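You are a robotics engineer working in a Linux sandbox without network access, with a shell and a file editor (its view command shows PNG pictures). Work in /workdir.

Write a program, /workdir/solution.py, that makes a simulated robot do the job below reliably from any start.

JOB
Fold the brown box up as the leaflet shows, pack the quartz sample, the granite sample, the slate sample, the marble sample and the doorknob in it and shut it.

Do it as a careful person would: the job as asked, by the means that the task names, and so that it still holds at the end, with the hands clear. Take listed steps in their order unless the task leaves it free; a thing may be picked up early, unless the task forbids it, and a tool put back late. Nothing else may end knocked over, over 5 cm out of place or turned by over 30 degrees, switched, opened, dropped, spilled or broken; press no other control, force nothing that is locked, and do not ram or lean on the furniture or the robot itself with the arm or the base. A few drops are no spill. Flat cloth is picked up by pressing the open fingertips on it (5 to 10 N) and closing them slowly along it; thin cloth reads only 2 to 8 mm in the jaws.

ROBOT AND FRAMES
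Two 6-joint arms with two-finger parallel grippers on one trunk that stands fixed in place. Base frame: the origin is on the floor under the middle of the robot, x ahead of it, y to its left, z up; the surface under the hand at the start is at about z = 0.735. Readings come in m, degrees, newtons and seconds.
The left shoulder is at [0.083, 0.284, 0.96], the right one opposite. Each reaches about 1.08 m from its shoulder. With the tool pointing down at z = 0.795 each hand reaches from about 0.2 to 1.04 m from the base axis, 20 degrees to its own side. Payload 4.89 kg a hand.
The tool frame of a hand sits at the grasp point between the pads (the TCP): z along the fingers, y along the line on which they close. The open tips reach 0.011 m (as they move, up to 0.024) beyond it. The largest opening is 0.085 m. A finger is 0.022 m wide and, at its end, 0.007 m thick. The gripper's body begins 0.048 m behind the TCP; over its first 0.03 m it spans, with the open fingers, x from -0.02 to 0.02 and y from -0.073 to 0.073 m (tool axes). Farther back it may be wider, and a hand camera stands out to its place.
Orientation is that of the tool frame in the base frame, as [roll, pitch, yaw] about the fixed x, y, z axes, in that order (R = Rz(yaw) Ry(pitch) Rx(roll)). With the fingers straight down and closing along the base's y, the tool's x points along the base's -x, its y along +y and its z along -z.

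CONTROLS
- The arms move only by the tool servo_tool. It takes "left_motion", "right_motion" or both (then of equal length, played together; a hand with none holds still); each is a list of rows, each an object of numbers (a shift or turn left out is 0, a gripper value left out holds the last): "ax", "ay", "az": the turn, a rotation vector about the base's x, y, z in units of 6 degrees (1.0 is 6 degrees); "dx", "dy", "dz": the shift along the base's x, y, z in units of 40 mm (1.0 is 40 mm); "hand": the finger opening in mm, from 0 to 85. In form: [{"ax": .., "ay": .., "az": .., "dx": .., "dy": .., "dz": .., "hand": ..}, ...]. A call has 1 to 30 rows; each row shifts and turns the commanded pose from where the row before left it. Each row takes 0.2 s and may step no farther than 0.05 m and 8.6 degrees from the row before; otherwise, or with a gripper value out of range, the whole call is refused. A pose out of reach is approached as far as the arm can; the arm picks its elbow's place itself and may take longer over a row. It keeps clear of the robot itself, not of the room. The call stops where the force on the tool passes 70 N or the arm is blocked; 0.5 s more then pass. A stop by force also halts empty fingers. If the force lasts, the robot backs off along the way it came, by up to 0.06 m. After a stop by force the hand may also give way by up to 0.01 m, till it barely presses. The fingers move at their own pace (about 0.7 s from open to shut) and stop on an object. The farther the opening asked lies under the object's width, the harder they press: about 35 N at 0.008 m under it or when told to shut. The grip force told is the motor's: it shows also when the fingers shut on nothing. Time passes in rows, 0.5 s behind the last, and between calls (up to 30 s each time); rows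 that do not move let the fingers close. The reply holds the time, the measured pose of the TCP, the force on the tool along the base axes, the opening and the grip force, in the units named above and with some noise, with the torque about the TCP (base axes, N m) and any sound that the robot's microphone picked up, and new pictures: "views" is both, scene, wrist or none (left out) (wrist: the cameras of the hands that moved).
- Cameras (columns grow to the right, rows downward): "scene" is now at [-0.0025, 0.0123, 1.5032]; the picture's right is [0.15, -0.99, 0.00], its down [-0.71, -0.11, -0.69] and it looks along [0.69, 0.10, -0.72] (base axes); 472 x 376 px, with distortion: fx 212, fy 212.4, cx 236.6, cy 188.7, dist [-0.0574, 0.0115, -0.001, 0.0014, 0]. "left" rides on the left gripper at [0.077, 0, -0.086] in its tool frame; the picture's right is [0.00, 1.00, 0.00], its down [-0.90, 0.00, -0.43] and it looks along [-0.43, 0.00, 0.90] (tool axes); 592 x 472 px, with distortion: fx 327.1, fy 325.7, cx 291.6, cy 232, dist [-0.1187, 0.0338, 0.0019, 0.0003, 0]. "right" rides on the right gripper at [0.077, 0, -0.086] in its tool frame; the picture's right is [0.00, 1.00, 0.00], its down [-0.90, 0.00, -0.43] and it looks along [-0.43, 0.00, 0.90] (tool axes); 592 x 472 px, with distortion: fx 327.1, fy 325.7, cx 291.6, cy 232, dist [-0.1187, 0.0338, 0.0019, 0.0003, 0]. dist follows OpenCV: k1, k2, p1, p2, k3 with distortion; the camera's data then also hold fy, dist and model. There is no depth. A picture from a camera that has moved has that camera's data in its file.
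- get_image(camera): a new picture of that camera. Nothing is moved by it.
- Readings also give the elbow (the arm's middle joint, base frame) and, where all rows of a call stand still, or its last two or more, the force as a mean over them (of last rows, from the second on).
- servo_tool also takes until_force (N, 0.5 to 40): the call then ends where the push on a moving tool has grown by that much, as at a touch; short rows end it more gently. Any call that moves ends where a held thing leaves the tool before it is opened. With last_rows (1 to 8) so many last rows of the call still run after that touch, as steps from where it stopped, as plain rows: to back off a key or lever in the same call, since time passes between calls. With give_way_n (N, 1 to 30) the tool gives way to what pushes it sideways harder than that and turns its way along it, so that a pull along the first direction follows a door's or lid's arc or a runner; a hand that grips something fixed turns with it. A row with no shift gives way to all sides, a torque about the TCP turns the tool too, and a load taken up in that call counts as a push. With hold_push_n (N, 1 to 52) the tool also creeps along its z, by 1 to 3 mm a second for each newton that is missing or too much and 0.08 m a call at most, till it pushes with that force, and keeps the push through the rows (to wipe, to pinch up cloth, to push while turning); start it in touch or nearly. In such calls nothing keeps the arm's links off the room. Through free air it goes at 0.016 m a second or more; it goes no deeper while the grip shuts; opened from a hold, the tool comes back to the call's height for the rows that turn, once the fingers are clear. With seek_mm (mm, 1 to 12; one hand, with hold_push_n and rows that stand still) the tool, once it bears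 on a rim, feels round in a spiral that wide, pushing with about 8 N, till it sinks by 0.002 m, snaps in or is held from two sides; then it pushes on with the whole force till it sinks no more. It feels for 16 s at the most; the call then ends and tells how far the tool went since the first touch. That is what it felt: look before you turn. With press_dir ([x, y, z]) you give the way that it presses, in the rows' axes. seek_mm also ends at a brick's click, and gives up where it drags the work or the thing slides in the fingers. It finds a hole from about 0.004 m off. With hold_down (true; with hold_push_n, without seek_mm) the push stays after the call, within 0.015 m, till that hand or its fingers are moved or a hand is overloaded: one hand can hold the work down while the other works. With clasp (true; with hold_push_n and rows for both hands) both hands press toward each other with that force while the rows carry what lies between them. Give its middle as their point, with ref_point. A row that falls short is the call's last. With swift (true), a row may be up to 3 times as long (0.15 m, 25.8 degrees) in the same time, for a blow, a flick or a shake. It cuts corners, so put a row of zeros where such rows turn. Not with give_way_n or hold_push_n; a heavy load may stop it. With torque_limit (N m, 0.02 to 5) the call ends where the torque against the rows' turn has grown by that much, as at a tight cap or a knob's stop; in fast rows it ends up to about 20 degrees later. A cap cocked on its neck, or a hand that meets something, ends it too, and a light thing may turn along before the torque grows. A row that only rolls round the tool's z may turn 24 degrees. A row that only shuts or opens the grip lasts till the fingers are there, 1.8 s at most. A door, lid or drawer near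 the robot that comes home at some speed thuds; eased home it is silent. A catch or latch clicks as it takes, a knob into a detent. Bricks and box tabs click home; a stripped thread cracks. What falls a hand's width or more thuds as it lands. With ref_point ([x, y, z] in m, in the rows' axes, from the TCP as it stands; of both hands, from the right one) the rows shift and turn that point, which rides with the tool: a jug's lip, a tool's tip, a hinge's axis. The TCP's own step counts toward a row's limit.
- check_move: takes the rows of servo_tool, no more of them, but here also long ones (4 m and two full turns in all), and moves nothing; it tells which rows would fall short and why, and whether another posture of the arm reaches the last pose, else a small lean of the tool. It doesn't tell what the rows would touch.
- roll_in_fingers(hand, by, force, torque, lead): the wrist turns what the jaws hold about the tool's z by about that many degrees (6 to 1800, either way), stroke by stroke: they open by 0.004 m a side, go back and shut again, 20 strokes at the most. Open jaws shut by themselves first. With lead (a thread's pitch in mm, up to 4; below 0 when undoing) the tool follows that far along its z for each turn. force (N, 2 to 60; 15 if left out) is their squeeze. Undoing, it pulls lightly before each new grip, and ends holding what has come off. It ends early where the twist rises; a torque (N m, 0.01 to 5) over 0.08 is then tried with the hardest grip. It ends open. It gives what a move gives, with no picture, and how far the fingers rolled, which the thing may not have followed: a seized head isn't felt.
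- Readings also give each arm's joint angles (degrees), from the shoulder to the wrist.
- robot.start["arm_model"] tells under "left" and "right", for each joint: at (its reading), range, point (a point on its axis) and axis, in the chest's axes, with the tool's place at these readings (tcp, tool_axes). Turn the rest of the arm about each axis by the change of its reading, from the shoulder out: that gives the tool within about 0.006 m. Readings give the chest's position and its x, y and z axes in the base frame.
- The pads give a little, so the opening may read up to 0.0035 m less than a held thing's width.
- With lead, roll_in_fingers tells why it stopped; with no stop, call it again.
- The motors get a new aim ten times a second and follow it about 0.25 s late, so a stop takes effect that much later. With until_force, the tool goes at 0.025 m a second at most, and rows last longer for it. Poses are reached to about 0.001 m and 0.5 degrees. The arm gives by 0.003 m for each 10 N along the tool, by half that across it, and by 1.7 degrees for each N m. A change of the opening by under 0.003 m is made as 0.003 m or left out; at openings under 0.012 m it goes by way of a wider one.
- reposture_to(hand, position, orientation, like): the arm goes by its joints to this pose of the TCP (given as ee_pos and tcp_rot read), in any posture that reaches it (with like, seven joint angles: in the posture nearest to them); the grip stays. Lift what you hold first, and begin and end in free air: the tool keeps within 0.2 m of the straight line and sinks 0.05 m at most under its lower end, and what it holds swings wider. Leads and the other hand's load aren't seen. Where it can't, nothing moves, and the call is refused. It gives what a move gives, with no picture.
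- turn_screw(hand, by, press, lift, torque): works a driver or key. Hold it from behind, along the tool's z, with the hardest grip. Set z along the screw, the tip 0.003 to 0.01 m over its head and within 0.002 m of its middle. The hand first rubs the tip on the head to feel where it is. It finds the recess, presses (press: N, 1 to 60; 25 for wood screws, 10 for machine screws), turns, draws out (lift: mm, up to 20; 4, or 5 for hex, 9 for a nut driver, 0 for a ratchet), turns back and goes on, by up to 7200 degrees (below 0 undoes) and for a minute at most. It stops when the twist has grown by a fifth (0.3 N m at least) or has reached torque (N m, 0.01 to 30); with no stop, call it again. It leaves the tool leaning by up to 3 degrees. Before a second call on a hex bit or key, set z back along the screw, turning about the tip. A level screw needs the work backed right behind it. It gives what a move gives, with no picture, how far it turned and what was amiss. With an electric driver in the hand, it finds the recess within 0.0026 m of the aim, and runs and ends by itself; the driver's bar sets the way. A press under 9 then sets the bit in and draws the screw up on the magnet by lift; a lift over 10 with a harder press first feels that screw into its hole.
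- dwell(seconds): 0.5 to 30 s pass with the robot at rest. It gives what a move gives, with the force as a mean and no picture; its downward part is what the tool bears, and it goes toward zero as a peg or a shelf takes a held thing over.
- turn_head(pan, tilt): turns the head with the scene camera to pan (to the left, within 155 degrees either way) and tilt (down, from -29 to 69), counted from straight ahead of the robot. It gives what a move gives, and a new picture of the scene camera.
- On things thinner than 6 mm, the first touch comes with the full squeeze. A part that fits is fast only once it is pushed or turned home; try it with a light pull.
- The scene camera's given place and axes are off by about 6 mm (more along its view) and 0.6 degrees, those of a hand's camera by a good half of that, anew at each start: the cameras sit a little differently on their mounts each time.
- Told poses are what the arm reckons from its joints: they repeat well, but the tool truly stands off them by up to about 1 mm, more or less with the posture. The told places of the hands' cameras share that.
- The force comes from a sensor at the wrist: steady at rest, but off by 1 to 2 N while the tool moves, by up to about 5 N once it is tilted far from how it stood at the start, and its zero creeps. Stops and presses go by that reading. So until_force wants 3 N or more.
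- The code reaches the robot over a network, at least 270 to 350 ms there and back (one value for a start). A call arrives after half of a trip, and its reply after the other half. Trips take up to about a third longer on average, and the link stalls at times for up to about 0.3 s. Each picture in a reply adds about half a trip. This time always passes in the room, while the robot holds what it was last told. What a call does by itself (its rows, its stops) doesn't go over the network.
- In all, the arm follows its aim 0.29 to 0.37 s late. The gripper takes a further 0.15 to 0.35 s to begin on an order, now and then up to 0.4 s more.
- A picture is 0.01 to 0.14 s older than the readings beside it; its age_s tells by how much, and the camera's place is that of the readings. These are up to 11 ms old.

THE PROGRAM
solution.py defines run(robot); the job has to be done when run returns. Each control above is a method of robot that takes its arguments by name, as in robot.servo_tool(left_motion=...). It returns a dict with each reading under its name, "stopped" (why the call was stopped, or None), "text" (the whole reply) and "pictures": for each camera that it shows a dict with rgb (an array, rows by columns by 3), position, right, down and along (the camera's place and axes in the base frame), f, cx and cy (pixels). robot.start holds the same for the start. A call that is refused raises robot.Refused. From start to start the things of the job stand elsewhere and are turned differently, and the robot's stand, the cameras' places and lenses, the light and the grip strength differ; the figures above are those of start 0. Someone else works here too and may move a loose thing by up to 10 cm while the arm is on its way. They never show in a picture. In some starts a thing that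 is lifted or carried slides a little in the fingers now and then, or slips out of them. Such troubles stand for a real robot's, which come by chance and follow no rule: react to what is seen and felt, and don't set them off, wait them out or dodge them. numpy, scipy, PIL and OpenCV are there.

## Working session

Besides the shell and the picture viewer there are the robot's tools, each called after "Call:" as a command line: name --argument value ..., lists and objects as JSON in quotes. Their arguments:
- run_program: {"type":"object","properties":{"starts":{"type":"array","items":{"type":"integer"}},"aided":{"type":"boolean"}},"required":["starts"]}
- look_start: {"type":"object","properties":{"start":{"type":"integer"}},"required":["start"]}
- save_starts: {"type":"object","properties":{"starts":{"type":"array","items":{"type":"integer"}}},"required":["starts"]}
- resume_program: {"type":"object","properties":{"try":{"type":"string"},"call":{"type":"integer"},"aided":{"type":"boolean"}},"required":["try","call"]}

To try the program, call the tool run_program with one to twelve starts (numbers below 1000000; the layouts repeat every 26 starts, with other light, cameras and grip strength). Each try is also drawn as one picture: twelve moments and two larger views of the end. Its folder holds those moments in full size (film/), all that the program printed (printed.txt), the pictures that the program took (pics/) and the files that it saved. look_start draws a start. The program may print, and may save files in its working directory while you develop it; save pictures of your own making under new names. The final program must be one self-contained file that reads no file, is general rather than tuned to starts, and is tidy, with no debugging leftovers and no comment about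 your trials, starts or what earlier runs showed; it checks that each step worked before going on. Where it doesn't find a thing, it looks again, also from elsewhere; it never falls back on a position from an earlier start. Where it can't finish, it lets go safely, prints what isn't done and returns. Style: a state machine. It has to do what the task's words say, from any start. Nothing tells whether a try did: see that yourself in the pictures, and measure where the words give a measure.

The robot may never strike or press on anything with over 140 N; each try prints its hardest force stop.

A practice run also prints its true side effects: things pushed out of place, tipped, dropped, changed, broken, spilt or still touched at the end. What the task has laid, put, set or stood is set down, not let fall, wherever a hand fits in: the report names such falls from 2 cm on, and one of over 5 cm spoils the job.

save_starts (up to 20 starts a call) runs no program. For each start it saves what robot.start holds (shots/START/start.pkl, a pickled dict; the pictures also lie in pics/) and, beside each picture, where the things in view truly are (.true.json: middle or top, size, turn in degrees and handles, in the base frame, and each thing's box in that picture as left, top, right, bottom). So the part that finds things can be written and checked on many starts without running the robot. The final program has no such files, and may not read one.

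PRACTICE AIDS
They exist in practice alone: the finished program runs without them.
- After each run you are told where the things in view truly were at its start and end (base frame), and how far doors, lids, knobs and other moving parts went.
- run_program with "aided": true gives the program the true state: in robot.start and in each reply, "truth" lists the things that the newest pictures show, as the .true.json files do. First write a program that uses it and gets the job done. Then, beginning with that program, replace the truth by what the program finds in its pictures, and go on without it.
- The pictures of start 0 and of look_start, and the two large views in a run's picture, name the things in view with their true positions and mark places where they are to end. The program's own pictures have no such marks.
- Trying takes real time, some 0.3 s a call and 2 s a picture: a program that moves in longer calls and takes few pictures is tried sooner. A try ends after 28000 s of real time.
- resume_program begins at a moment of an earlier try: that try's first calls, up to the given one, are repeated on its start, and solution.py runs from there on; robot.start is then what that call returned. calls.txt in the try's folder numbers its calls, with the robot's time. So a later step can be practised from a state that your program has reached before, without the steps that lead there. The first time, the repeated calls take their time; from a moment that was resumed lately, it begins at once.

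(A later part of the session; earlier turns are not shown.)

```bash
cd /workdir && cat dev/src/d_moves.py
```

```text
# ------------------------------------------------------------------ ways to free the card

def at_cloth(hands, tip, opening=0):
    """The left hand beyond the box, its wrist leaning away from the other arm and as far back as its reach needs."""
    return Pose(tip, leaning(back=np.interp(hands.frame.to_base(tip)[0], (960, 1110), (16, 38)), yaw=-10), opening)


def draw_off(hands, snag):
    """The left hand pinches cloth that is caught on the flat box and draws it off.

    Cloth that is caught in the wing's crease does not come out across it, but slides along it to its end.
    """
    def pull(*corners, most):
        """Whether the cloth has followed the hand through the corners without pulling back harder than most."""
        tip, force, slack = hands.pose('left').tip, 0, 0
        for corner in corners:
            while (way := np.linalg.norm(corner - tip)) > 1:
                tip = tip + (corner - tip) * min(1, (15 if force < 0.4 * most else 8) / way)
                hands.go('left', at_cloth(hands, tip), step=5, rest=1)
                force = np.linalg.norm((hands.force('left') - unloaded)[:2])
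                slack = slack + 1 if force < 3 else 0
                if force > most or slack > 1 and np.linalg.norm(tip - snag.handle) > 55:
                    return force < most
        return force < 10

    above = at_cloth(hands, snag.handle, 62)
    hands.go('left', at_height(above, 60), rest=2)
    unloaded = hands.force('left')
    hands.go('left', at_height(above, 3), touch=5)
    hands.gather('left')
    v = snag.handle[1]
    if snag.end < 0:
        free = pull(snag.handle + vec(95, 35, 26), most=32)
    else:
        free = (snag.tip[0] > 78 and pull(snag.handle + vec(65, 20, 17), most=11)
                or pull(vec(98, v + 25, 16), vec(104, max(v + 70, 350), 17), vec(125, max(v + 115, 395), 17), most=32))
    hands.go('left', at_cloth(hands, snag.handle + vec(free * (snag.depth + 10), 10, 20)), step=10)
    hands.grip('left', 60)
    hands.go('left', at_height(hands.pose('left'), 110), step=15)


# ------------------------------------------------------------------ ways to bend card

def astride(crease, lean):
    """Tool axes with the jaws across a crease and the wrist leaning outward, and the side of the outer finger."""
    side = np.sign(crease.out @ (X + Y))
    return leaning(right=-side * lean, yaw=-90 if abs(crease.out @ X) > 0.5 else 0), side


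def peel(hands, crease, length, lift=38, push=13):
    """Starts a panel that lies flat on the table: a left fingertip presses on its cut edge and carries it up."""
    axes, side = astride(crease, 7)

    def pose(angle, radius, z):
        return finger_at(crease.back(angle, radius) + z * Z, axes, 40, side)

    hands.go('left', pose(0, length + 7, 70), pose(0, length + 7, 5), rest=3)
    unloaded = hands.force('left')
    z, radius = -0.7, length - 4
    hands.go('left', pose(0, length + 6, z), step=3.5, rest=3)
    z += np.clip(0.3 * ((hands.force('left') - unloaded)[2] - 1.5), -0.5, 2)
    for _ in range(3):
        hands.go('left', pose(0, radius, z), step=3.5, rest=3)
        missing = push - (hands.force('left') - unloaded) @ crease.out
        if missing < 2:
            break
        radius -= min(4, GIVE * missing)
    hands.go('left', *[pose(angle, radius, z) for angle in np.linspace(0, lift, 7)[1:]], step=5, rest=2)
    carried = (hands.force('left') - unloaded) @ crease.out > 4
    hands.go('left', pose(0, length + 7, length * sin(lift)), step=15)
    return carried


def bend_over(hands, crease, length, start, top, seconds, lean, bite=10, opening=24, pinch=0):
    """The left hand's outer finger takes a panel by its edge and bends it over."""
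    axes, side = astride(crease, lean)

    def pose(angle, clear=0):
        if angle < 90 - lean:
            point = crease.back(angle, length + clear - np.interp(angle, [20, 50], [pinch, 0])) + bite * axes[:, 2]
        else:
            point = crease.back(angle, length - bite)
        return finger_at(point, axes, opening, side)

    outside = pose(start, clear=9 + pinch)
    hands.go('left', at_height(outside, max(hands.pose('left').tip[2], 30)), rest=3)
    hands.go('left', outside, step=20)
    hands.go('left', *map(pose, np.linspace(start, top, 17)), step=10, rest=2)
    hands.wait(seconds)
    away = finger_at(crease.point + length * crease.out + (length + 25) * Z, axes, opening, side)
    hands.go('left', *map(pose, np.linspace(top, min(top - 65, 70), 6)), away, step=20)


def bend_near_side(hands, start, top, seconds):
    """The shut right hand comes up under the side that overhangs the table and bends it over."""
    crease = crease_of('near side').moved(-40 * Y)

    def pose(angle):
        axes = leaning(back=np.interp(angle, [90, 160], [48, 20]), yaw=np.interp(angle, [60, 140], [20, 0]))
        return Pose(crease.back(angle, 36) + FINGER_HALF_WIDTH * axes[:, 0], axes)

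    hands.go('right', shifted(pose(start), u=-22, z=90), shifted(pose(start), u=-22))
    hands.go('right', *map(pose, np.linspace(start, top, 17)), step=12, rest=2)
    hands.wait(seconds)
    hands.go('right', *map(pose, np.linspace(top, 75, 5)[1:]), shifted(pose(75), u=-10, z=50), step=20)


def pushing(crease, angle, radius, axes, length, span):
    """The pose at which the shut fingers just touch a panel's outer face; span is its extent in z or v."""
    direction, normal = crease.direction(angle), crease.normal(angle)
    along = np.abs(np.cross(crease.out, crease.up))
    hull = SHUT_FINGERS @ axes.T
    outward, sideways = radius + hull @ direction, hull @ along
    behind = (outward > 0) & (outward < length) & (sideways > span[0]) & (sideways < span[1])
    return Pose(crease.back(angle, radius) - (hull @ normal)[behind].max() * normal, axes)


def sweep(hands, hand, pose, start, top, leave, seconds=0, step=12):
    """Comes down outside a standing panel, pushes it round to top and leaves upward from the angle leave."""
    hands.go(hand, at_height(pose(start), 85), at_height(pose(start), 60))
    if not hands.go(hand, pose(start), touch=8):
        raise Setback('the fingers came down on something')
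    hands.go(hand, *map(pose, np.linspace(start, top, int((top - start) / 13) + 2)[1:]), step=step, rest=3)
    hands.wait(seconds)
    back = np.linspace(top, leave, int((top - leave) / 22) + 2)[1:]
    hands.go(hand, *map(pose, back), at_height(pose(leave), 85), step=20)


def bend_ear(hands, name, start, top, seconds=0):
    """Folds an ear in from its standing side."""
    hand, axes, radius = ('right', leaning(30, 15), 38) if 'front' in name else ('left', leaning(-30), 34)
    crease = crease_of(name, {PANELS[name].parent: 90}).moved(24 * Z)
    sweep(hands, hand, lambda angle: pushing(crease, angle, radius, axes, 57, (-21, 22)), start, top, 60, seconds)


def nudge_side(hands, name, top):
    """Pushes a standing side to the angle top: inward from outside or, for less than 90, outward from inside."""
    crease = crease_of(name).moved(-50 * Y)
    if top < 90:
        crease, top = crease._replace(out=-crease.out), 180 - top
    sweep(hands, 'right', lambda angle: pushing(crease, angle, 36, leaning(30, 15), 48, (-40, 40)),
          65, top, 70, step=6)


LIFT_SPOT = vec(-60, -166.6, 0)


def raise_front_wall(hands, top):
    """The shut right hand lifts the front wall by a spot of the inner wall that overhangs the table."""
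    crease, axes = crease_of('front wall').moved(LIFT_SPOT[0] * X), leaning(back=50)
    radius = (LIFT_SPOT - crease.point) @ crease.out

    def pose(angle):
        point = crease.back(angle, radius) - FINGER_HALF_THICKNESS * sin(max(angle, 0)) * crease.normal(angle)
        return Pose(point + FINGER_HALF_WIDTH * axes[:, 0], axes)

    hands.go('right', shifted(pose(-11), u=-35, z=100), shifted(pose(-11), u=-35))
    hands.go('right', *map(pose, np.linspace(-11, top, 12)), step=16, rest=2)
    out = shifted(pose(0.4 * top), u=-35)
    hands.go('right', *map(pose, np.linspace(top, 0.4 * top, 5)[1:]), out, shifted(out, z=50), step=20)


ROLL_U = -15.0
WALL_V = -78.3              # the middle of the doubled front wall
TABS = 2                    # each clicks as it drops into its slot


def roll_front_wall(hands):
    """One right finger stands the front wall up and the other one rolls the inner wall down."""
    def behind(wall, top, lean):
        crease = crease_of('wall top', {'front wall': wall}).moved(ROLL_U * X)
        clear = max(0, FINGER_HALF_THICKNESS * sin(wall + top + lean))
        return finger_at(crease.back(top, 33) - clear * crease.normal(top), leaning(lean), 46, 1)

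    def astride_wall(lean, z, opening):
        return finger_at(vec(ROLL_U, -83.1, z), leaning(lean), opening, -1)

    start = behind(30, 8, 28)
    hands.go('right', shifted(start, v=-25, z=80), shifted(start, v=-25), behind(36, 10, 30))
    hands.go('right', behind(55, 12, 40), behind(72, 18, 50), behind(85, 28, 55), astride_wall(55, 36, 46), step=12)
    for lean, z, opening in ((45, 30, 46), (35, 25, 46), (22, 22, 46), (10, 22, 36), (0, 5, 36), (0, 5, 24)):
        hands.go('right', astride_wall(lean, z, opening), step=5, turn=4, rest=2)
        if hands.force('right')[2] > 25:
            raise Setback('the inner wall does not roll')


def pinch_front_wall(hands):
    """Pinches the inner wall to the front wall. Its tabs may wedge on the base; a little lift frees them."""
    pinch = Pose(vec(ROLL_U, WALL_V + 1, 5), DOWN)
    for _ in range(4):
        hands.go('right', pinch, step=2, rest=6)
        if hands.opening('right') > 11:
            hands.go('right', shifted(pinch, z=5), step=2, rest=3)
        if hands.opening('right') < 11:
            return
        hands.go('right', shifted(pinch, v=6)._replace(opening=24), step=3, rest=3)
    raise Setback('the inner wall does not close up')


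def press_tabs_home(hands):
    """The left hand presses on the wall's top while the right one eases its pinch and pinches again."""
    pinch = hands.pose('right')
    above = Pose(vec(48, pinch.tip[1] - 1, 62), leaning(-35, yaw=-35))
    hands.go('left', shifted(above, v=60, z=25), above, rest=2)
    hands.go('left', at_height(above, WALL_TOP - 4), step=3, rest=2)
    for _ in range(4):
        hands.go('right', pinch._replace(opening=14), rest=6)
        if hands.clicks >= TABS:
            break
        hands.go('right', pinch, rest=6)
    hands.go('left', above, shifted(above, v=100, z=40))
    hands.go('right', pinch._replace(opening=30), rest=5)
    hands.rise('right', 70)


def press_front_wall(hands, u, depth):
    """Presses on the wall's top to send its tabs home."""
    above = Pose(vec(u, WALL_V, 62), DOWN)
    hands.go('right', at_height(above, 70), above, rest=3)
    hands.go('right', at_height(above, WALL_TOP - depth), step=3, rest=3)
    hands.rise('right', 75)


def under_lid(wall, lid, u, radius):
    """The shut left hand behind the lid's end, for these angles of back wall and lid."""
    lean, bite = 50, 15
    axes, crease = leaning(-lean), crease_of('lid', {'back wall': wall}).moved(u * X)
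    edge = crease.back(lid, radius)
    tip = edge + bite * (axes[:, 2] if wall + lid < 90 - lean else -crease.direction(lid))
    return Pose(tip + FINGER_HALF_THICKNESS * np.clip((180 - wall - lid - lean) / 15, -1, 1) * axes[:, 1], axes)


def raise_back_wall(hands, top):
    """Swings back wall and lid up by the wing that overhangs the table, and lets them sink back."""
    def pose(wall):
        return under_lid(wall, 0, -92, 141.7)

    hands.go('left', shifted(pose(-2), v=30, z=90), shifted(pose(-2), v=25))
    hands.go('left', *map(pose, np.linspace(-2, top, 13)), step=18, rest=2)
    hands.go('left', *map(pose, (80, 65, 50, 35, 25)), shifted(pose(25), v=70), step=30)


def over_corner(lid, radius=56, back=0):
    """The open left hand with one finger behind the back wall and the other on the lid."""
    opening = 70
    point = crease_of('lid', {'back wall': 90}).back(lid, radius)
    axes = leaning(-np.degrees(np.arccos((83.1 - point[1]) / opening)))
    return finger_at(point - back * axes[:, 2], axes, opening, -1)


def swing_lid_over(hands, wall):
    """Stands the back wall up and creases the lid, so that both stay leaning over the box."""
    start = max(8, wall - 19)
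    low = under_lid(start, 0, 0, 153.1)
    hands.go('left', shifted(low, v=40, z=90), shifted(low, v=30))
    hands.go('left', *[under_lid(angle, 0, 0, 153.1) for angle in np.linspace(start, 90, 9)],
             *[under_lid(90, angle, 0, 153.1) for angle in (10, 20, 30, 40, 50, 60, 68)], step=18, rest=2)
    hands.go('left', *[under_lid(90, angle, 0, 153.1) for angle in (55, 40, 25, 10)], over_corner(40, back=90),
             step=25)


def tuck_lid(hands, lid):
    """The left hand brings the lid down while the right one pushes its flap in past the front wall.

    The finger on the lid leads: the one behind the back wall would push the box along if it came first.
    """
    def at_flap(v, z):
        return Pose(vec(0, v, z) - FINGER_HALF_THICKNESS * leaning(15)[:, 1], leaning(15))

    lead = np.clip(lid + 20, 50, 66)
    hands.move(left=[over_corner(40, back=90)], right=[at_flap(-150, 120)])
    hands.move(left=[over_corner(lead - 12, back=55), over_corner(lead, back=25), over_corner(66, back=8),
                     over_corner(66)],
               right=[at_flap(-135, 110), at_flap(-125, 85), at_flap(-125, 85), at_flap(-110, 80)], step=10, rest=2)
    hands.go('right', at_flap(-88, 79), at_flap(-75, 69), at_flap(-60, 62), step=5, rest=2)
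    for angle, radius, v, z in ((74, 56, -61, 58), (80, 58, -66, 57), (85, 60, -69, 57)):
        hands.move(left=[over_corner(angle, radius)], right=[at_flap(v, z)], step=4, turn=2, rest=2)
    hands.go('right', at_flap(-95, 58), at_flap(-110, 100), step=10)
    hands.go('left', over_corner(91, 62), step=4, turn=2, rest=2)
    hands.go('left', over_corner(91, 62, back=80), step=10)


def press_lid(hands):
    above = Pose(vec(0, -55, 100), leaning(20))
    hands.go('right', above, at_height(above, 62))
    hands.go('right', at_height(above, WALL_TOP - 1), step=3, rest=2)
    hands.go('right', above, step=10)
```

```bash
cd /workdir && sed -n 1,330p dev/src/e_job.py
```

```text
# ------------------------------------------------------------------ the job

SIDES = ('near side', 'far side')
FRONT_EARS = ('near front ear', 'far front ear')
BACK_EARS = ('near back ear', 'far back ear')
WINGS = ('near wing', 'far wing')
LID = ('lid', 'flap') + WINGS
SET_SHARE = 0.55            # the share of a bend that the card keeps
EAR_BENT_BACK = -28         # bending a side over bends its ears back against the end walls
OVERHANG_X = 46.0           # the base's middle lies this far from the table's edge while the box is folded
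PLACES = dict(zip(THINGS, ((-33, -37), (33, -37), (-33, 15), (33, 15), (0, 55))))
LOWEST_V = -19              # with a full grip the hand gets no nearer to the front wall
SHALLOW = 17                # with the fingertips this high the gripper's body clears the walls
SQUEEZE = 12                # an opening well under the width of any thing
Grip = namedtuple('Grip', 'solid pose width hang')

FRONT_LOCKED = {'front wall': 90, 'wall top': 81, 'inner wall': 98, **dict.fromkeys(SIDES + FRONT_EARS, 90)}
FRONT_SPRUNG = [{'front wall': 52, 'wall top': top, 'inner wall': inner, **dict.fromkeys(SIDES + FRONT_EARS, 87)}
                for top, inner in ((45, 55), (45, 20), (15, 5))]
LID_SHUT = {'back wall': 88, 'lid': 92, 'flap': 87}
LID_SPRUNG = {'back wall': 53, 'lid': 45, 'flap': 66}

OVER_BLANK = Pose(vec(18, 60, 250), leaning(back=1), 85)
OVER_FRONT = Pose(vec(15, -100, 185), leaning(12))
OVER_BACK = Pose(vec(15, 125, 185), leaning(-12))
OVER_LID = Pose(vec(10, 285, 185), leaning(-15))
OVER_TRAY = Pose(vec(15, -30, 185), leaning(8))
LEFT_ASIDE = Pose(vec(0, 370, 150), DOWN)


def gripping(kind, yaw):
    """Tool axes for gripping a thing. The knob lies farthest away, so for it the wrist leans more."""
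    return leaning(back=18 if kind == 'knob' else 10, yaw=yaw)


class Job:
    """The state machine. A state attempts one step, looks at what came of it and returns the next state's name."""

    STEPS = {
        'survey': 'find the box and the things to pack',
        'free_blank': 'get the flat box free of the cloth',
        'place_blank': 'slide the flat box to the edge of the table',
        'calibrate': 'measure the flat box closely',
        'fold_far_side': 'fold the far side up',
        'fold_near_side': 'fold the near side up',
        'fold_front_ears': 'fold the front ears in',
        'square_sides': 'square the sides',
        'raise_front': 'raise the front wall',
        'roll_front': 'roll the inner wall in',
        'lock_front': 'lock the inner wall',
        'shift_box': 'slide the box over to the things',
        'fold_back_ears': 'fold the back ears in',
        'raise_back': 'raise the back wall',
        'hold_lid': 'lay the lid back',
        'fold_wings': 'fold the wings in',
        'fold_flap': 'fold the flap in',
        'free_lid': 'let go of the lid',
        'pack': 'pack the samples and the doorknob',
        'swing_lid': 'swing the lid over',
        'shut_lid': 'shut the lid',
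        'slide_back': 'slide the box back from the edge',
    }
    MOST_VISITS = {'free_blank': 10, 'place_blank': 16, 'fold_front_ears': 7, 'fold_back_ears': 7, 'fold_wings': 7,
                   'pack': 18}

    def __init__(self, robot):
        self.hands, self.eyes = Hands(robot), Eyes()
        self.angles = self.eyes.angles
        self.troubles = (Setback, robot.Refused)
        self.state, self.visits = 'survey', Counter()
        self.holder = self.goal_y = self.fallen = self.free_spot = None
        self.things, self.bent_to, self.snags, self.snag_depths = {}, {}, [], {}

    def run(self):
        try:
            while self.state != 'done':
                self.visits[self.state] += 1
                if self.visits[self.state] > self.MOST_VISITS.get(self.state, 5):
                    raise Setback('it does not come right')
                self.state = getattr(self, self.state)()
            print('The box is folded, packed and shut.')
        except self.troubles as trouble:
            self.give_up(trouble)

    @contextmanager
    def attempt(self):
        """Moves that may go wrong: the hands then back off, and the state goes on to look."""
        try:
            yield
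        except self.troubles as trouble:
            print(f'Trouble while trying to {self.STEPS[self.state]}: {trouble}')
            self.back_off()

    def back_off(self):
        """Lifts each hand that is not holding the work down clear of it."""
        for hand in HANDS:
            if hand != self.holder:
                try:
                    if self.hands.grips(hand):
                        self.release(hand)
                    self.hands.rise(hand, 110)
                except self.troubles as trouble:
                    print(f'Could not lift the {hand} hand: {trouble}')

    def release(self, hand):
        """Sets down what the hand grips, right where it is, and opens."""
        self.hands.go(hand, at_height(self.hands.pose(hand), 3), step=3, touch=4)
        self.hands.grip(hand, min(85, round(self.hands.opening(hand)) + 10))

    def give_up(self, trouble):
        self.holder = None
        self.back_off()
        steps = list(self.STEPS)
        print(f'Could not {self.STEPS[self.state]}: {trouble}.')
        print('Not done: ' + '; '.join(self.STEPS[step] for step in steps[steps.index(self.state):]) + '.')

    # ---- looking, holding and sliding

    def view(self, hand, pose=None):
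        if pose:
            with self.attempt():
                self.hands.settle(hand, pose)
        return View(hand, self.hands.picture(hand), self.hands.opening(hand), self.eyes.mounts[hand])

    def over_table(self, x, y, height, lean):
        """The open hand over a spot that is given in the base frame."""
        frame = self.hands.frame
        return Pose(frame.from_base(vec(x, y, TABLE_Z + height)), frame.axes.T @ leaning(back=lean), 85)

    def look(self, hand, pose, *names, panels=PANELS, cases=({},)):
        """Measures the box's place and the named panels' angles, from elsewhere if need be."""
        aside = 50 if hand == 'left' else -50
        for shift, least_fit in (((0, 0, 0), 0.15), ((0, 0, 70), 0.13), ((-30, aside, 40), 0.11), ((0, 0, 20), 0.08)):
            view = self.view(hand, shifted(pose, *shift))
            if self.eyes.track(view, names, panels, cases, least_fit):
                self.hands.frame = self.eyes.frame
                return view
        raise Setback('the box is not to be seen')

    def bears(self, hand):
        return self.holder == hand and self.hands.force(hand)[2] > 15

    def hold(self, hand, pose, newtons=35):
        if not self.bears(hand):
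            self.let_go()
            self.hands.go(hand, at_height(pose, 95), pose)
            self.hands.hold_down(hand, newtons)
            self.holder = hand

    def hold_base(self):
        self.hold('left', Pose(vec(10, 40, 8), leaning(-35)))

    def let_go(self, height=75):
        if self.holder:
            hand, self.holder = self.holder, None
            self.hands.rise(hand, height)

    @property
    def goal(self):
        return Frame(self.eyes.edge + OVERHANG_X, self.goal_y, 0)

    def is_placed(self, slack=1.0):
        """Whether the box lies square to the table's edge and overhangs it by as much as it should."""
        return np.all(np.abs(np.subtract(self.eyes.frame, self.goal)) < slack * vec(7, 15, 2.5))

    def drag_box(self, right_v, goal):
        """Both hands press on the box and slide it to the goal."""
        hands = self.hands
        left, right = Pose(vec(10, 205, 7), leaning(-8, 8)), Pose(vec(10, right_v, 7), leaning(20, 18))
        self.let_go(90)
        hands.move(left=[at_height(left, 90), left], right=[at_height(right, 90), right])
        hands.drag(goal, left=left, right=right)
        self.eyes.frame = goal
        hands.rise('left', 75)
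        hands.rise('right', 75)

    def next_bend(self, name, first, wanted, most):
        """How far to bend a panel: as far as first, and on later tries by what it has fallen short."""
        if name in self.bent_to and self.angles[name] > 0.7 * wanted:
            first = self.bent_to[name] + max(0, wanted - self.angles[name]) / SET_SHARE
        self.bent_to[name] = min(first, most)
        return self.bent_to[name]

    def fold_off_table(self, name, crease, top, seconds, lean, bite):
        """Bends a panel over with the left hand, peeling it off the table first if it still lies there."""
        length, rest = reach_of(name), self.angles[name]
        if rest < 15 and not any(peel(self.hands, crease, length, push=push) for push in (15, 19)):
            raise Setback(f'the {name} slips off the fingertip')
        start = max(np.degrees(np.arcsin((bite + 4) / length)), min(rest - 15, 60))
        bend_over(self.hands, crease, length, start, top, seconds, lean, bite)
        self.angles[name] = SET_SHARE * top

    # ---- getting ready

    def survey(self):
        """Finds the flat box, the table's edge and the things."""
        for spot in (None, (700, 220), (620, 120), (800, 300)):
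            view = self.view('left', spot and self.over_table(*spot, 330, lean=3))
            if self.eyes.find_blank(view) and self.eyes.find_edge(view):
                break
        else:
            raise Setback('no flat box is to be seen on a table')
        self.hands.frame = self.eyes.frame
        self.find_things(list(THINGS), self.eyes.frame.y - 290)
        self.goal_y = max(thing.frame.y for thing in self.things.values()) + 250
        return 'place_blank'

    def find_things(self, names, y):
        """Looks over the table about this y, from one place after another, until the named things are sure."""
        found = []
        for dx, dy, height, lean in ((0, 0, 250, 8), (-20, 60, 210, 4), (60, -40, 200, 14), (0, 110, 250, 8),
                                     (0, -110, 250, 8), (-70, 0, 250, 0)):
            view = self.view('right', self.over_table(self.eyes.edge + 130 + dx, y + dy, height, lean))
            found = distinct(found + self.eyes.things(view))
            self.things = named(found, names)
            if sum(thing.fit > SURE_FIT for thing in self.things.values()) == len(names):
                return
        if not self.things:
            raise Setback('nothing is to be seen of the ' + ', the '.join(names))

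    def place_blank(self):
        """Drags the flat box square to the table's edge, so that its near panels can be reached from below."""
        hands, eyes = self.hands, self.eyes
        self.let_go()
        hands.go('right', self.over_table(eyes.edge + 60, self.goal_y - 330, 200, lean=8))
        view = self.view('left', OVER_BLANK)
        if not eyes.find_blank(view):
            return 'survey'
        eyes.find_edge(view)
        hands.frame, self.snags = eyes.frame, eyes.cloth_on_blank(view)
        if self.snags:
            return 'free_blank'
        if self.is_placed():
            return 'calibrate'
        with self.attempt():
            self.drag_box(-105, self.goal)
        return 'place_blank'

    def free_blank(self):
        """A short drag leaves loose cloth behind. Cloth that lies far in, or has stayed as far in, is caught."""
        hands = self.hands
        caught = [snag for snag in self.snags if snag.depth > self.snag_depths.get(snag.end, 22) - 10]
        self.snag_depths.update({snag.end: snag.depth for snag in caught[:1] or self.snags})
        with self.attempt():
            if caught:
                hands.go('left', at_height(at_cloth(hands, caught[0].handle, 62), 130))
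                self.hold('right', Pose(vec(-25, -8, 9), leaning(back=36, yaw=65)), newtons=45)
                draw_off(hands, caught[0])
            else:
                self.drag_box(-105, Frame(*hands.frame.to_base(-28 * X)[:2], hands.frame.yaw))
        return 'place_blank'

    def calibrate(self):
        """Views of the flat box with each hand turned two ways tell how the cameras sit and where the box is."""
        views = [self.view('left', OVER_BLANK), self.view('left', Pose(vec(0, 70, 220), leaning(yaw=-90)))]
        self.hands.go('left', Pose(vec(90, 200, 170), leaning(yaw=-90), 40))
        views += [self.view('right', Pose(vec(0, -70, 220), leaning(back=5, yaw=90))),
                  self.view('right', Pose(vec(5, -60, 205), leaning(14, 6)))]
        if not self.eyes.calibrate(views, self.eyes.frame):
            return 'place_blank'
        self.eyes.find_edge(views[0])
        self.hands.frame = self.eyes.frame
        return 'fold_far_side'

    # ---- folding, in the leaflet's order

    def fold_far_side(self):
        with self.attempt():
            self.hold('right', Pose(vec(-18, -30, 8), leaning(40)))
            top = self.next_bend('far side', 165, 88, 174)
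            self.fold_off_table('far side', crease_of('far side').moved(30 * Y), top, 8, lean=10, bite=12)
            self.angles.update({'far front ear': EAR_BENT_BACK, 'far back ear': EAR_BENT_BACK})
        self.look('left', Pose(vec(30, 90, 185), leaning(yaw=-90), 24), 'far side')
        return 'fold_near_side' if self.angles['far side'] > 83 else 'fold_far_side'

    def fold_near_side(self):
        with self.attempt():
            if not self.is_placed(4):
                self.drag_box(0, self.goal)
            else:
                if self.holder == 'right':
                    self.let_go()
                self.hands.go('right', Pose(vec(-130, -90, 110), leaning(back=40, yaw=20)))
                self.hold_base()
                top = self.next_bend('near side', 164, 88, 174)
                bend_near_side(self.hands, min(self.angles['near side'] - 22, 60), top, 8)
                self.angles.update({'near side': 89, 'near front ear': EAR_BENT_BACK, 'near back ear': EAR_BENT_BACK})
        self.look('right', OVER_FRONT, *SIDES, *FRONT_EARS)
        return 'fold_front_ears' if self.angles['near side'] > 83 else 'fold_near_side'

    def fold_ear(self, name, first, wanted):
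        start = min(self.angles[name] - 17, 55 if self.angles[name] > 50 else EAR_BENT_BACK - 17)
        top = self.next_bend(name, first, wanted, 175)
        bend_ear(self.hands, name, start, top, 3 * (top == 175))
        self.angles[name] = wanted

    def fold_front_ears(self):
        """Folds one ear for each visit. A side that leans inward would drive its ear into the base."""
        with self.attempt():
            self.hold_base()
            ear = next(name for name in FRONT_EARS if self.angles[name] < 74)
            if self.angles[PANELS[ear].parent] > 91.5:
                nudge_side(self.hands, PANELS[ear].parent, 72)
            self.fold_ear(ear, 160, 83)
        self.look('right', OVER_FRONT, *SIDES, *FRONT_EARS)
        return 'square_sides' if min(self.angles[name] for name in FRONT_EARS) >= 74 else 'fold_front_ears'

    def square_sides(self):
        """Folding the ears pulls the sides outward, and then the ears stand too high for the wall top."""
        tries = self.visits['square_sides']
        with self.attempt():
            self.hold_base()
            for name in reversed(SIDES):
                if self.angles[name] < 88:
                    nudge_side(self.hands, name, 90 + 7 * tries)
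        self.look('right', OVER_FRONT, *SIDES, *FRONT_EARS)
        return 'raise_front' if min(self.angles[name] for name in SIDES) > 87.5 - 1.5 * tries else 'square_sides'

    def raise_front(self):
        with self.attempt():
            if not self.is_placed(3) or self.hands.frame.to_base(LIFT_SPOT)[0] > self.eyes.edge - 5:
                self.drag_box(0, self.goal)
            else:
                self.hold_base()
                raise_front_wall(self.hands, 85)
                self.angles.update({'front wall': 41, 'wall top': 3, 'inner wall': 1})
        self.look('right', OVER_FRONT, *SIDES, *FRONT_EARS, 'front wall')
        return 'roll_front' if self.angles['front wall'] > 34 else 'raise_front'
```

```bash
cd /workdir && sed -n 330,610p dev/src/e_job.py
```

```text
    def roll_front(self):
        self.hands.clicks = 0
        with self.attempt():
            self.hold_base()
            roll_front_wall(self.hands)
            pinch_front_wall(self.hands)
            self.let_go()
            press_tabs_home(self.hands)
        return self.check_front()

    def lock_front(self):
        """Presses along the top of a wall that stands, but whose tabs have not both been heard to go home."""
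        with self.attempt():
            self.hold_base()
            for u in (ROLL_U, 40, -40):
                if self.hands.clicks < TABS:
                    press_front_wall(self.hands, u, 1 + 3 * self.visits['lock_front'])
        return self.check_front()

    def check_front(self):
        self.look('right', OVER_FRONT, cases=[FRONT_LOCKED] + FRONT_SPRUNG)
        if self.angles['front wall'] < 90:
            return 'roll_front'
        return 'shift_box' if self.hands.clicks >= TABS or self.visits['lock_front'] > 1 else 'lock_front'

    def shift_box(self):
        """Draws the box toward the things by its front wall, so that the right hand can reach the lid."""
        hands = self.hands
        if self.visits['shift_box'] == 1:
            self.find_things(list(THINGS), self.goal_y - 284)
            self.goal_y = min(self.goal_y, max(thing.frame.y for thing in self.things.values()) + 155)
        pinch = Pose(vec(ROLL_U, WALL_V, 15), DOWN, 30)
        with self.attempt():
            self.let_go(100)
            hands.go('right', at_height(pinch, 80), at_height(pinch, 60))
            if not hands.go('right', pinch, touch=8):
                raise Setback('the fingers came down on something')
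            hands.go('right', pinch._replace(opening=0), rest=6)
            hands.frame = self.eyes.frame = self.goal
            hands.go('right', pinch._replace(opening=0), step=12, rest=2)
            hands.go('right', pinch, rest=5)
            hands.rise('right', 90)
        self.look('left', OVER_BACK, *BACK_EARS)
        return 'fold_back_ears' if self.is_placed(1.5) else 'shift_box'

    def hold_tray(self):
        self.hold('right', Pose(vec(0, 5, 8), leaning(22)))

    def fold_back_ears(self):
        """Folds one ear for each visit."""
        with self.attempt():
            for ear in [name for name in BACK_EARS if self.angles[name] < 84][:1]:
                self.hold_tray()
                self.fold_ear(ear, 174, 92)
        self.look('left', OVER_BACK, *BACK_EARS)
        if not self.is_placed(3):
            return 'shift_box'
        return 'raise_back' if min(self.angles[name] for name in BACK_EARS) >= 84 else 'fold_back_ears'

    def raise_back(self):
        with self.attempt():
            self.hold_tray()
            raise_back_wall(self.hands, 97)
            self.hands.rise('left', 150)
            self.angles['back wall'] = 34
        self.look('left', shifted(OVER_LID, v=30, z=50), 'back wall')
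        return 'hold_lid' if self.angles['back wall'] > 22 else 'raise_back'

    def hold_lid(self):
        """The right hand presses the lid down on the table; the light tray rocks up behind it."""
        hands, axes = self.hands, leaning(35, 10)
        with self.attempt():
            self.let_go(110)
            hands.move(left=[LEFT_ASIDE], right=[Pose(vec(0, 120, 190), axes)])
            hands.go('right', Pose(vec(0, 175, 140), axes))
            hands.go('right', Pose(vec(0, 190, 60), axes), Pose(vec(0, 190, 10), axes), step=15)
            hands.hold_down('right')
            self.holder = 'right'
        if not self.bears('right'):
            self.look('right', OVER_TRAY, 'back wall')
            return 'hold_lid'
        self.angles['back wall'] = 0
        return self.check_lid()

    def check_lid(self, *names):
        """Looks at the lid that the right hand holds down and tells what it still needs."""
        if not self.bears('right'):
            self.holder = None
            self.back_off()
            self.look('right', OVER_TRAY, 'back wall')
            return 'hold_lid'
        self.hands.rise('left', 110)
        self.look('left', OVER_LID, *names, panels=LID)
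        if min(self.angles[name] for name in WINGS) < 88:
            return 'fold_wings'
        return 'fold_flap' if self.angles['flap'] < 56 else 'free_lid'

    def fold_wings(self):
        """Folds one wing for each visit."""
        hands = self.hands
        name = next(name for name in WINGS if self.angles[name] < 88)
        crease, seconds = crease_of(name), 5 if name in self.bent_to else 2
        with self.attempt():
            hands.go('left', Pose(vec(0, 260, 110) + 110 * crease.out, leaning(yaw=-90), 40))
            if name == 'near wing':
                start = np.clip(self.angles[name] - 15, 0, 50)
                bend_over(hands, crease, reach_of(name), start, 178, seconds, lean=22, opening=40, pinch=4)
            else:
                self.fold_off_table(name, crease, 178, seconds, lean=12, bite=10)
            self.angles[name], self.bent_to[name] = 98, 178
        return self.check_lid(name)

    def fold_flap(self):
        """The flap is left short of square: pressing on the inner wall, it is what keeps the lid shut."""
        with self.attempt():
            self.fold_off_table('flap', crease_of('flap'), self.next_bend('flap', 130, 66, 150), 0, lean=12, bite=10)
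        return self.check_lid('flap')

    def free_lid(self):
        hands, pose = self.hands, self.hands.pose('right')
        with self.attempt():
            hands.go('left', LEFT_ASIDE)
            self.holder = None
            hands.settle('right', shifted(pose, v=-10, z=50), shifted(pose, v=-60, z=130), step=20)
        self.angles['back wall'] = 30
        return 'pack'

    # ---- packing

    def pack(self):
        """Looks into the box and fills the first free place. What has fallen is picked up and set down anew."""
        inside = self.eyes.contents(self.look('right', OVER_TRAY, 'back wall'))
        filled = [name for name in THINGS if name != self.fallen and any(self.lies_at(thing, name) for thing in inside)]
        all_in = sorted(thing.solid.kind for thing in inside) == sorted(kind for kind, _ in THINGS.values())
        if len(filled) == len(THINGS) or all_in and not self.fallen:
            return 'swing_lid'
        name, self.fallen = self.fallen or next(name for name in THINGS if name not in filled), None
        alike = [other for other in THINGS if THINGS[other][0] == THINGS[name][0] and other not in filled]
        strays = [thing for thing in inside
                  if thing.solid.kind == THINGS[name][0] and not any(self.lies_at(thing, other) for other in filled)]
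        just_seen = bool(strays) or name not in self.things
        if not strays and just_seen:
            self.find_things(alike, self.eyes.frame.y - 190)
        thing = strays[0] if strays else self.things.pop(name if name in self.things else next(iter(self.things)))
        with self.attempt():
            others = [other for other in inside + list(self.things.values()) if apart(other, thing.frame) > 20]
            if not self.put(self.pick(thing, others, just_seen), *PLACES[name]):
                self.fallen = name
                self.eyes.falls.append(self.hands.tcp('right')[0][:2])
        return 'pack'

    def spot_of(self, thing):
        """A thing's u, v and yaw."""
        frame = self.eyes.frame
        return *frame.from_base(vec(*thing.frame[:2], 0))[:2], wrapped(thing.frame.yaw - frame.yaw, 180)

    def lies_at(self, thing, name):
        solid, (u, v, yaw) = thing.solid, self.spot_of(thing)
        square = solid.kind == 'knob' or abs(yaw) < 15
        low = thing.floor + solid.top[:, 2].max() < WALL_TOP - 10
        near = np.all(np.abs(vec(u, v) - PLACES[name]) < (9, 9 + (FLAT[1] - solid.width) / 2))
        return solid.kind == THINGS[name][0] and square and low and near

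    def grips_for(self, thing):
        """Ways to grip a thing, the best first: across it or along it, deep or shallow, wide or tight."""
        solid, (u, v, yaw) = thing.solid, self.spot_of(thing)
        deep, yaw = thing.floor + solid.middle - 4, 0 if solid.length == solid.width else yaw
        for turn, off, z, room in product((0, 90), (0, 7, -7), (deep, max(deep, SHALLOW)), (18, 8)):
            axes, width = gripping(solid.kind, wrapped(yaw + turn, 180)), solid.length if turn else solid.width
            tip = vec(u, v, z) + (7 * axes[:, 2] + off * axes[:, 0]) * (1, 1, 0)
            yield Grip(solid, Pose(tip, axes, width + room), width, z - thing.floor - solid.foot[:, 2].min())

    def has_room(self, pose, others):
        """Whether the fingers are clear of the box's walls and of the other things."""
        hull = finger_hull(pose)
        blocked = (hull[:, 2] < WALL_TOP - 1) & (np.abs(np.abs(hull[:, :2]).max(axis=1) - 78) < 5)
        for other in others:
            within = other.frame.from_base(self.eyes.frame.to_base(hull - other.floor * Z))
            blocked |= np.all(np.abs(within) < np.abs(other.solid.top).max(axis=0), axis=1)
        return not blocked.any()

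    def pick(self, thing, others, just_seen):
        """Looks at a thing closely and grips it; returns the grip."""
        hands, pose = self.hands, next(self.grips_for(thing)).pose
        view = self.view('right', pose._replace(tip=pose.tip - 105 * pose.axes[:, 2]))
        thing = self.eyes.closer(view, thing) or just_seen and thing.fit > 0.2 and thing
        if not thing:
            raise Setback('the thing is no longer where it was')
        grip = next((grip for grip in self.grips_for(thing) if self.has_room(grip.pose, others)), None)
        if grip is None:
            raise Setback('there is no room for the fingers')
        hands.go('right', at_height(grip.pose, 80), shifted(grip.pose, z=28))
        if not hands.go('right', grip.pose, touch=6) and hands.pose('right').tip[2] > grip.pose.tip[2] + 5:
            raise Setback('the fingers came down on something')
        width = round(hands.grip('right', SQUEEZE))
        if not hands.grips('right'):
            hands.grip('right', grip.pose.opening)
            raise Setback('the thing is not in the grip')
        self.free_spot = self.free_spot or thing
        return grip._replace(width=max(width, thing.solid.width))

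    def set_down(self, pose, lowest, opening):
        """Lowers the held thing until it touches, and opens."""
        self.hands.go('right', at_height(pose, lowest), step=3, touch=4)
        self.hands.go('right', self.hands.pose('right')._replace(opening=opening), rest=4)

    def put(self, grip, u, v):
        """Carries the held thing to its place; returns whether it got there.

        A sample that is gripped by its ends does not fit in. It is set down on the board, to be gripped anew.
        """
        hands, start, high = self.hands, self.hands.pose('right'), WALL_TOP + 9 + grip.hang
        by_its_ends = grip.width > FLAT[0] - 8
        if by_its_ends:
            goal = start._replace(tip=vec(*self.spot_of(self.free_spot)[:2], BOARD + grip.hang))
        else:
            axes = gripping(grip.solid.kind, 90 * (grip.solid.kind == 'knob'))
            goal = start._replace(tip=vec(u, max(v, LOWEST_V), CARD + grip.hang) + 7 * axes[:, 2] * (1, 1, 0), axes=axes)
        path = [at_height(start, high), at_height(goal, high)]
        if start.tip[1] < -135 and not by_its_ends:
            over_wall = [goal._replace(tip=vec(15, v, z)) for v, z in ((-135, high), (-60, high), (-48, high - 10))]
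            path = [at_height(start, high - 24), *over_wall, at_height(goal, high - 12)]
        hands.go('right', *path, shifted(goal, z=25), step=25, carrying=True)
        if not hands.grips('right'):
            print('The thing has slipped out of the fingers.')
            hands.rise('right', 85)
            return False
        self.set_down(goal, goal.tip[2] - 6, grip.width + 8)
        if v < LOWEST_V and not by_its_ends:
            hands.go('right', at_height(hands.pose('right'), SHALLOW), rest=1)
            hands.grip('right', SQUEEZE)
            lifted = shifted(hands.pose('right'), z=3)
            moved = shifted(lifted, v=v - LOWEST_V)
            hands.go('right', lifted, moved, step=6)
            self.set_down(moved, SHALLOW - 5, grip.width + 6)
        hands.go('right', at_height(hands.pose('right'), 85), step=20)
        return not by_its_ends

    # ---- shutting

    def swing_lid(self):
        aside = Pose(vec(15, -170, 200), leaning(25))
        with self.attempt():
            self.hands.go('right', aside)
            swing_lid_over(self.hands, self.angles['back wall'])
            self.angles.update({'back wall': 51, 'lid': 34})
        self.look('right', aside, 'back wall', 'lid')
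        return 'shut_lid' if self.angles['back wall'] + self.angles['lid'] > 65 else 'swing_lid'

    def lid_is_shut(self):
        self.look('right', OVER_TRAY, 'lid', cases=(LID_SHUT, LID_SPRUNG))
        return self.angles['back wall'] + self.angles['lid'] > 175

    def shut_lid(self):
        with self.attempt():
            tuck_lid(self.hands, self.angles['lid'])
            press_lid(self.hands)
        self.hands.go('left', Pose(vec(0, 260, 170), leaning(-15), 70))
        return 'slide_back' if self.lid_is_shut() else 'shut_lid'

    def slide_back(self):
        """Pushes the shut box by its near side until it stands wholly on the table."""
        hands = self.hands
        push = Pose(vec(-78 - FINGER_HALF_WIDTH, 0, 16), leaning(back=15), 85)
        travel = self.eyes.edge + 90 - hands.frame.x
        with self.attempt():
            hands.go('right', shifted(push, u=-20, z=70), shifted(push, u=-20))
            hands.go('right', shifted(push, u=travel), step=8)
            hands.go('right', shifted(push, u=travel - 20), shifted(push, u=travel - 20, z=70))
            hands.frame = self.eyes.frame = hands.frame._replace(x=hands.frame.x + travel)
        if not self.lid_is_shut():
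            return 'shut_lid'
        return 'done' if hands.frame.x > self.eyes.edge + 77 else 'slide_back'


def run(robot):
    Job(robot).run()
```

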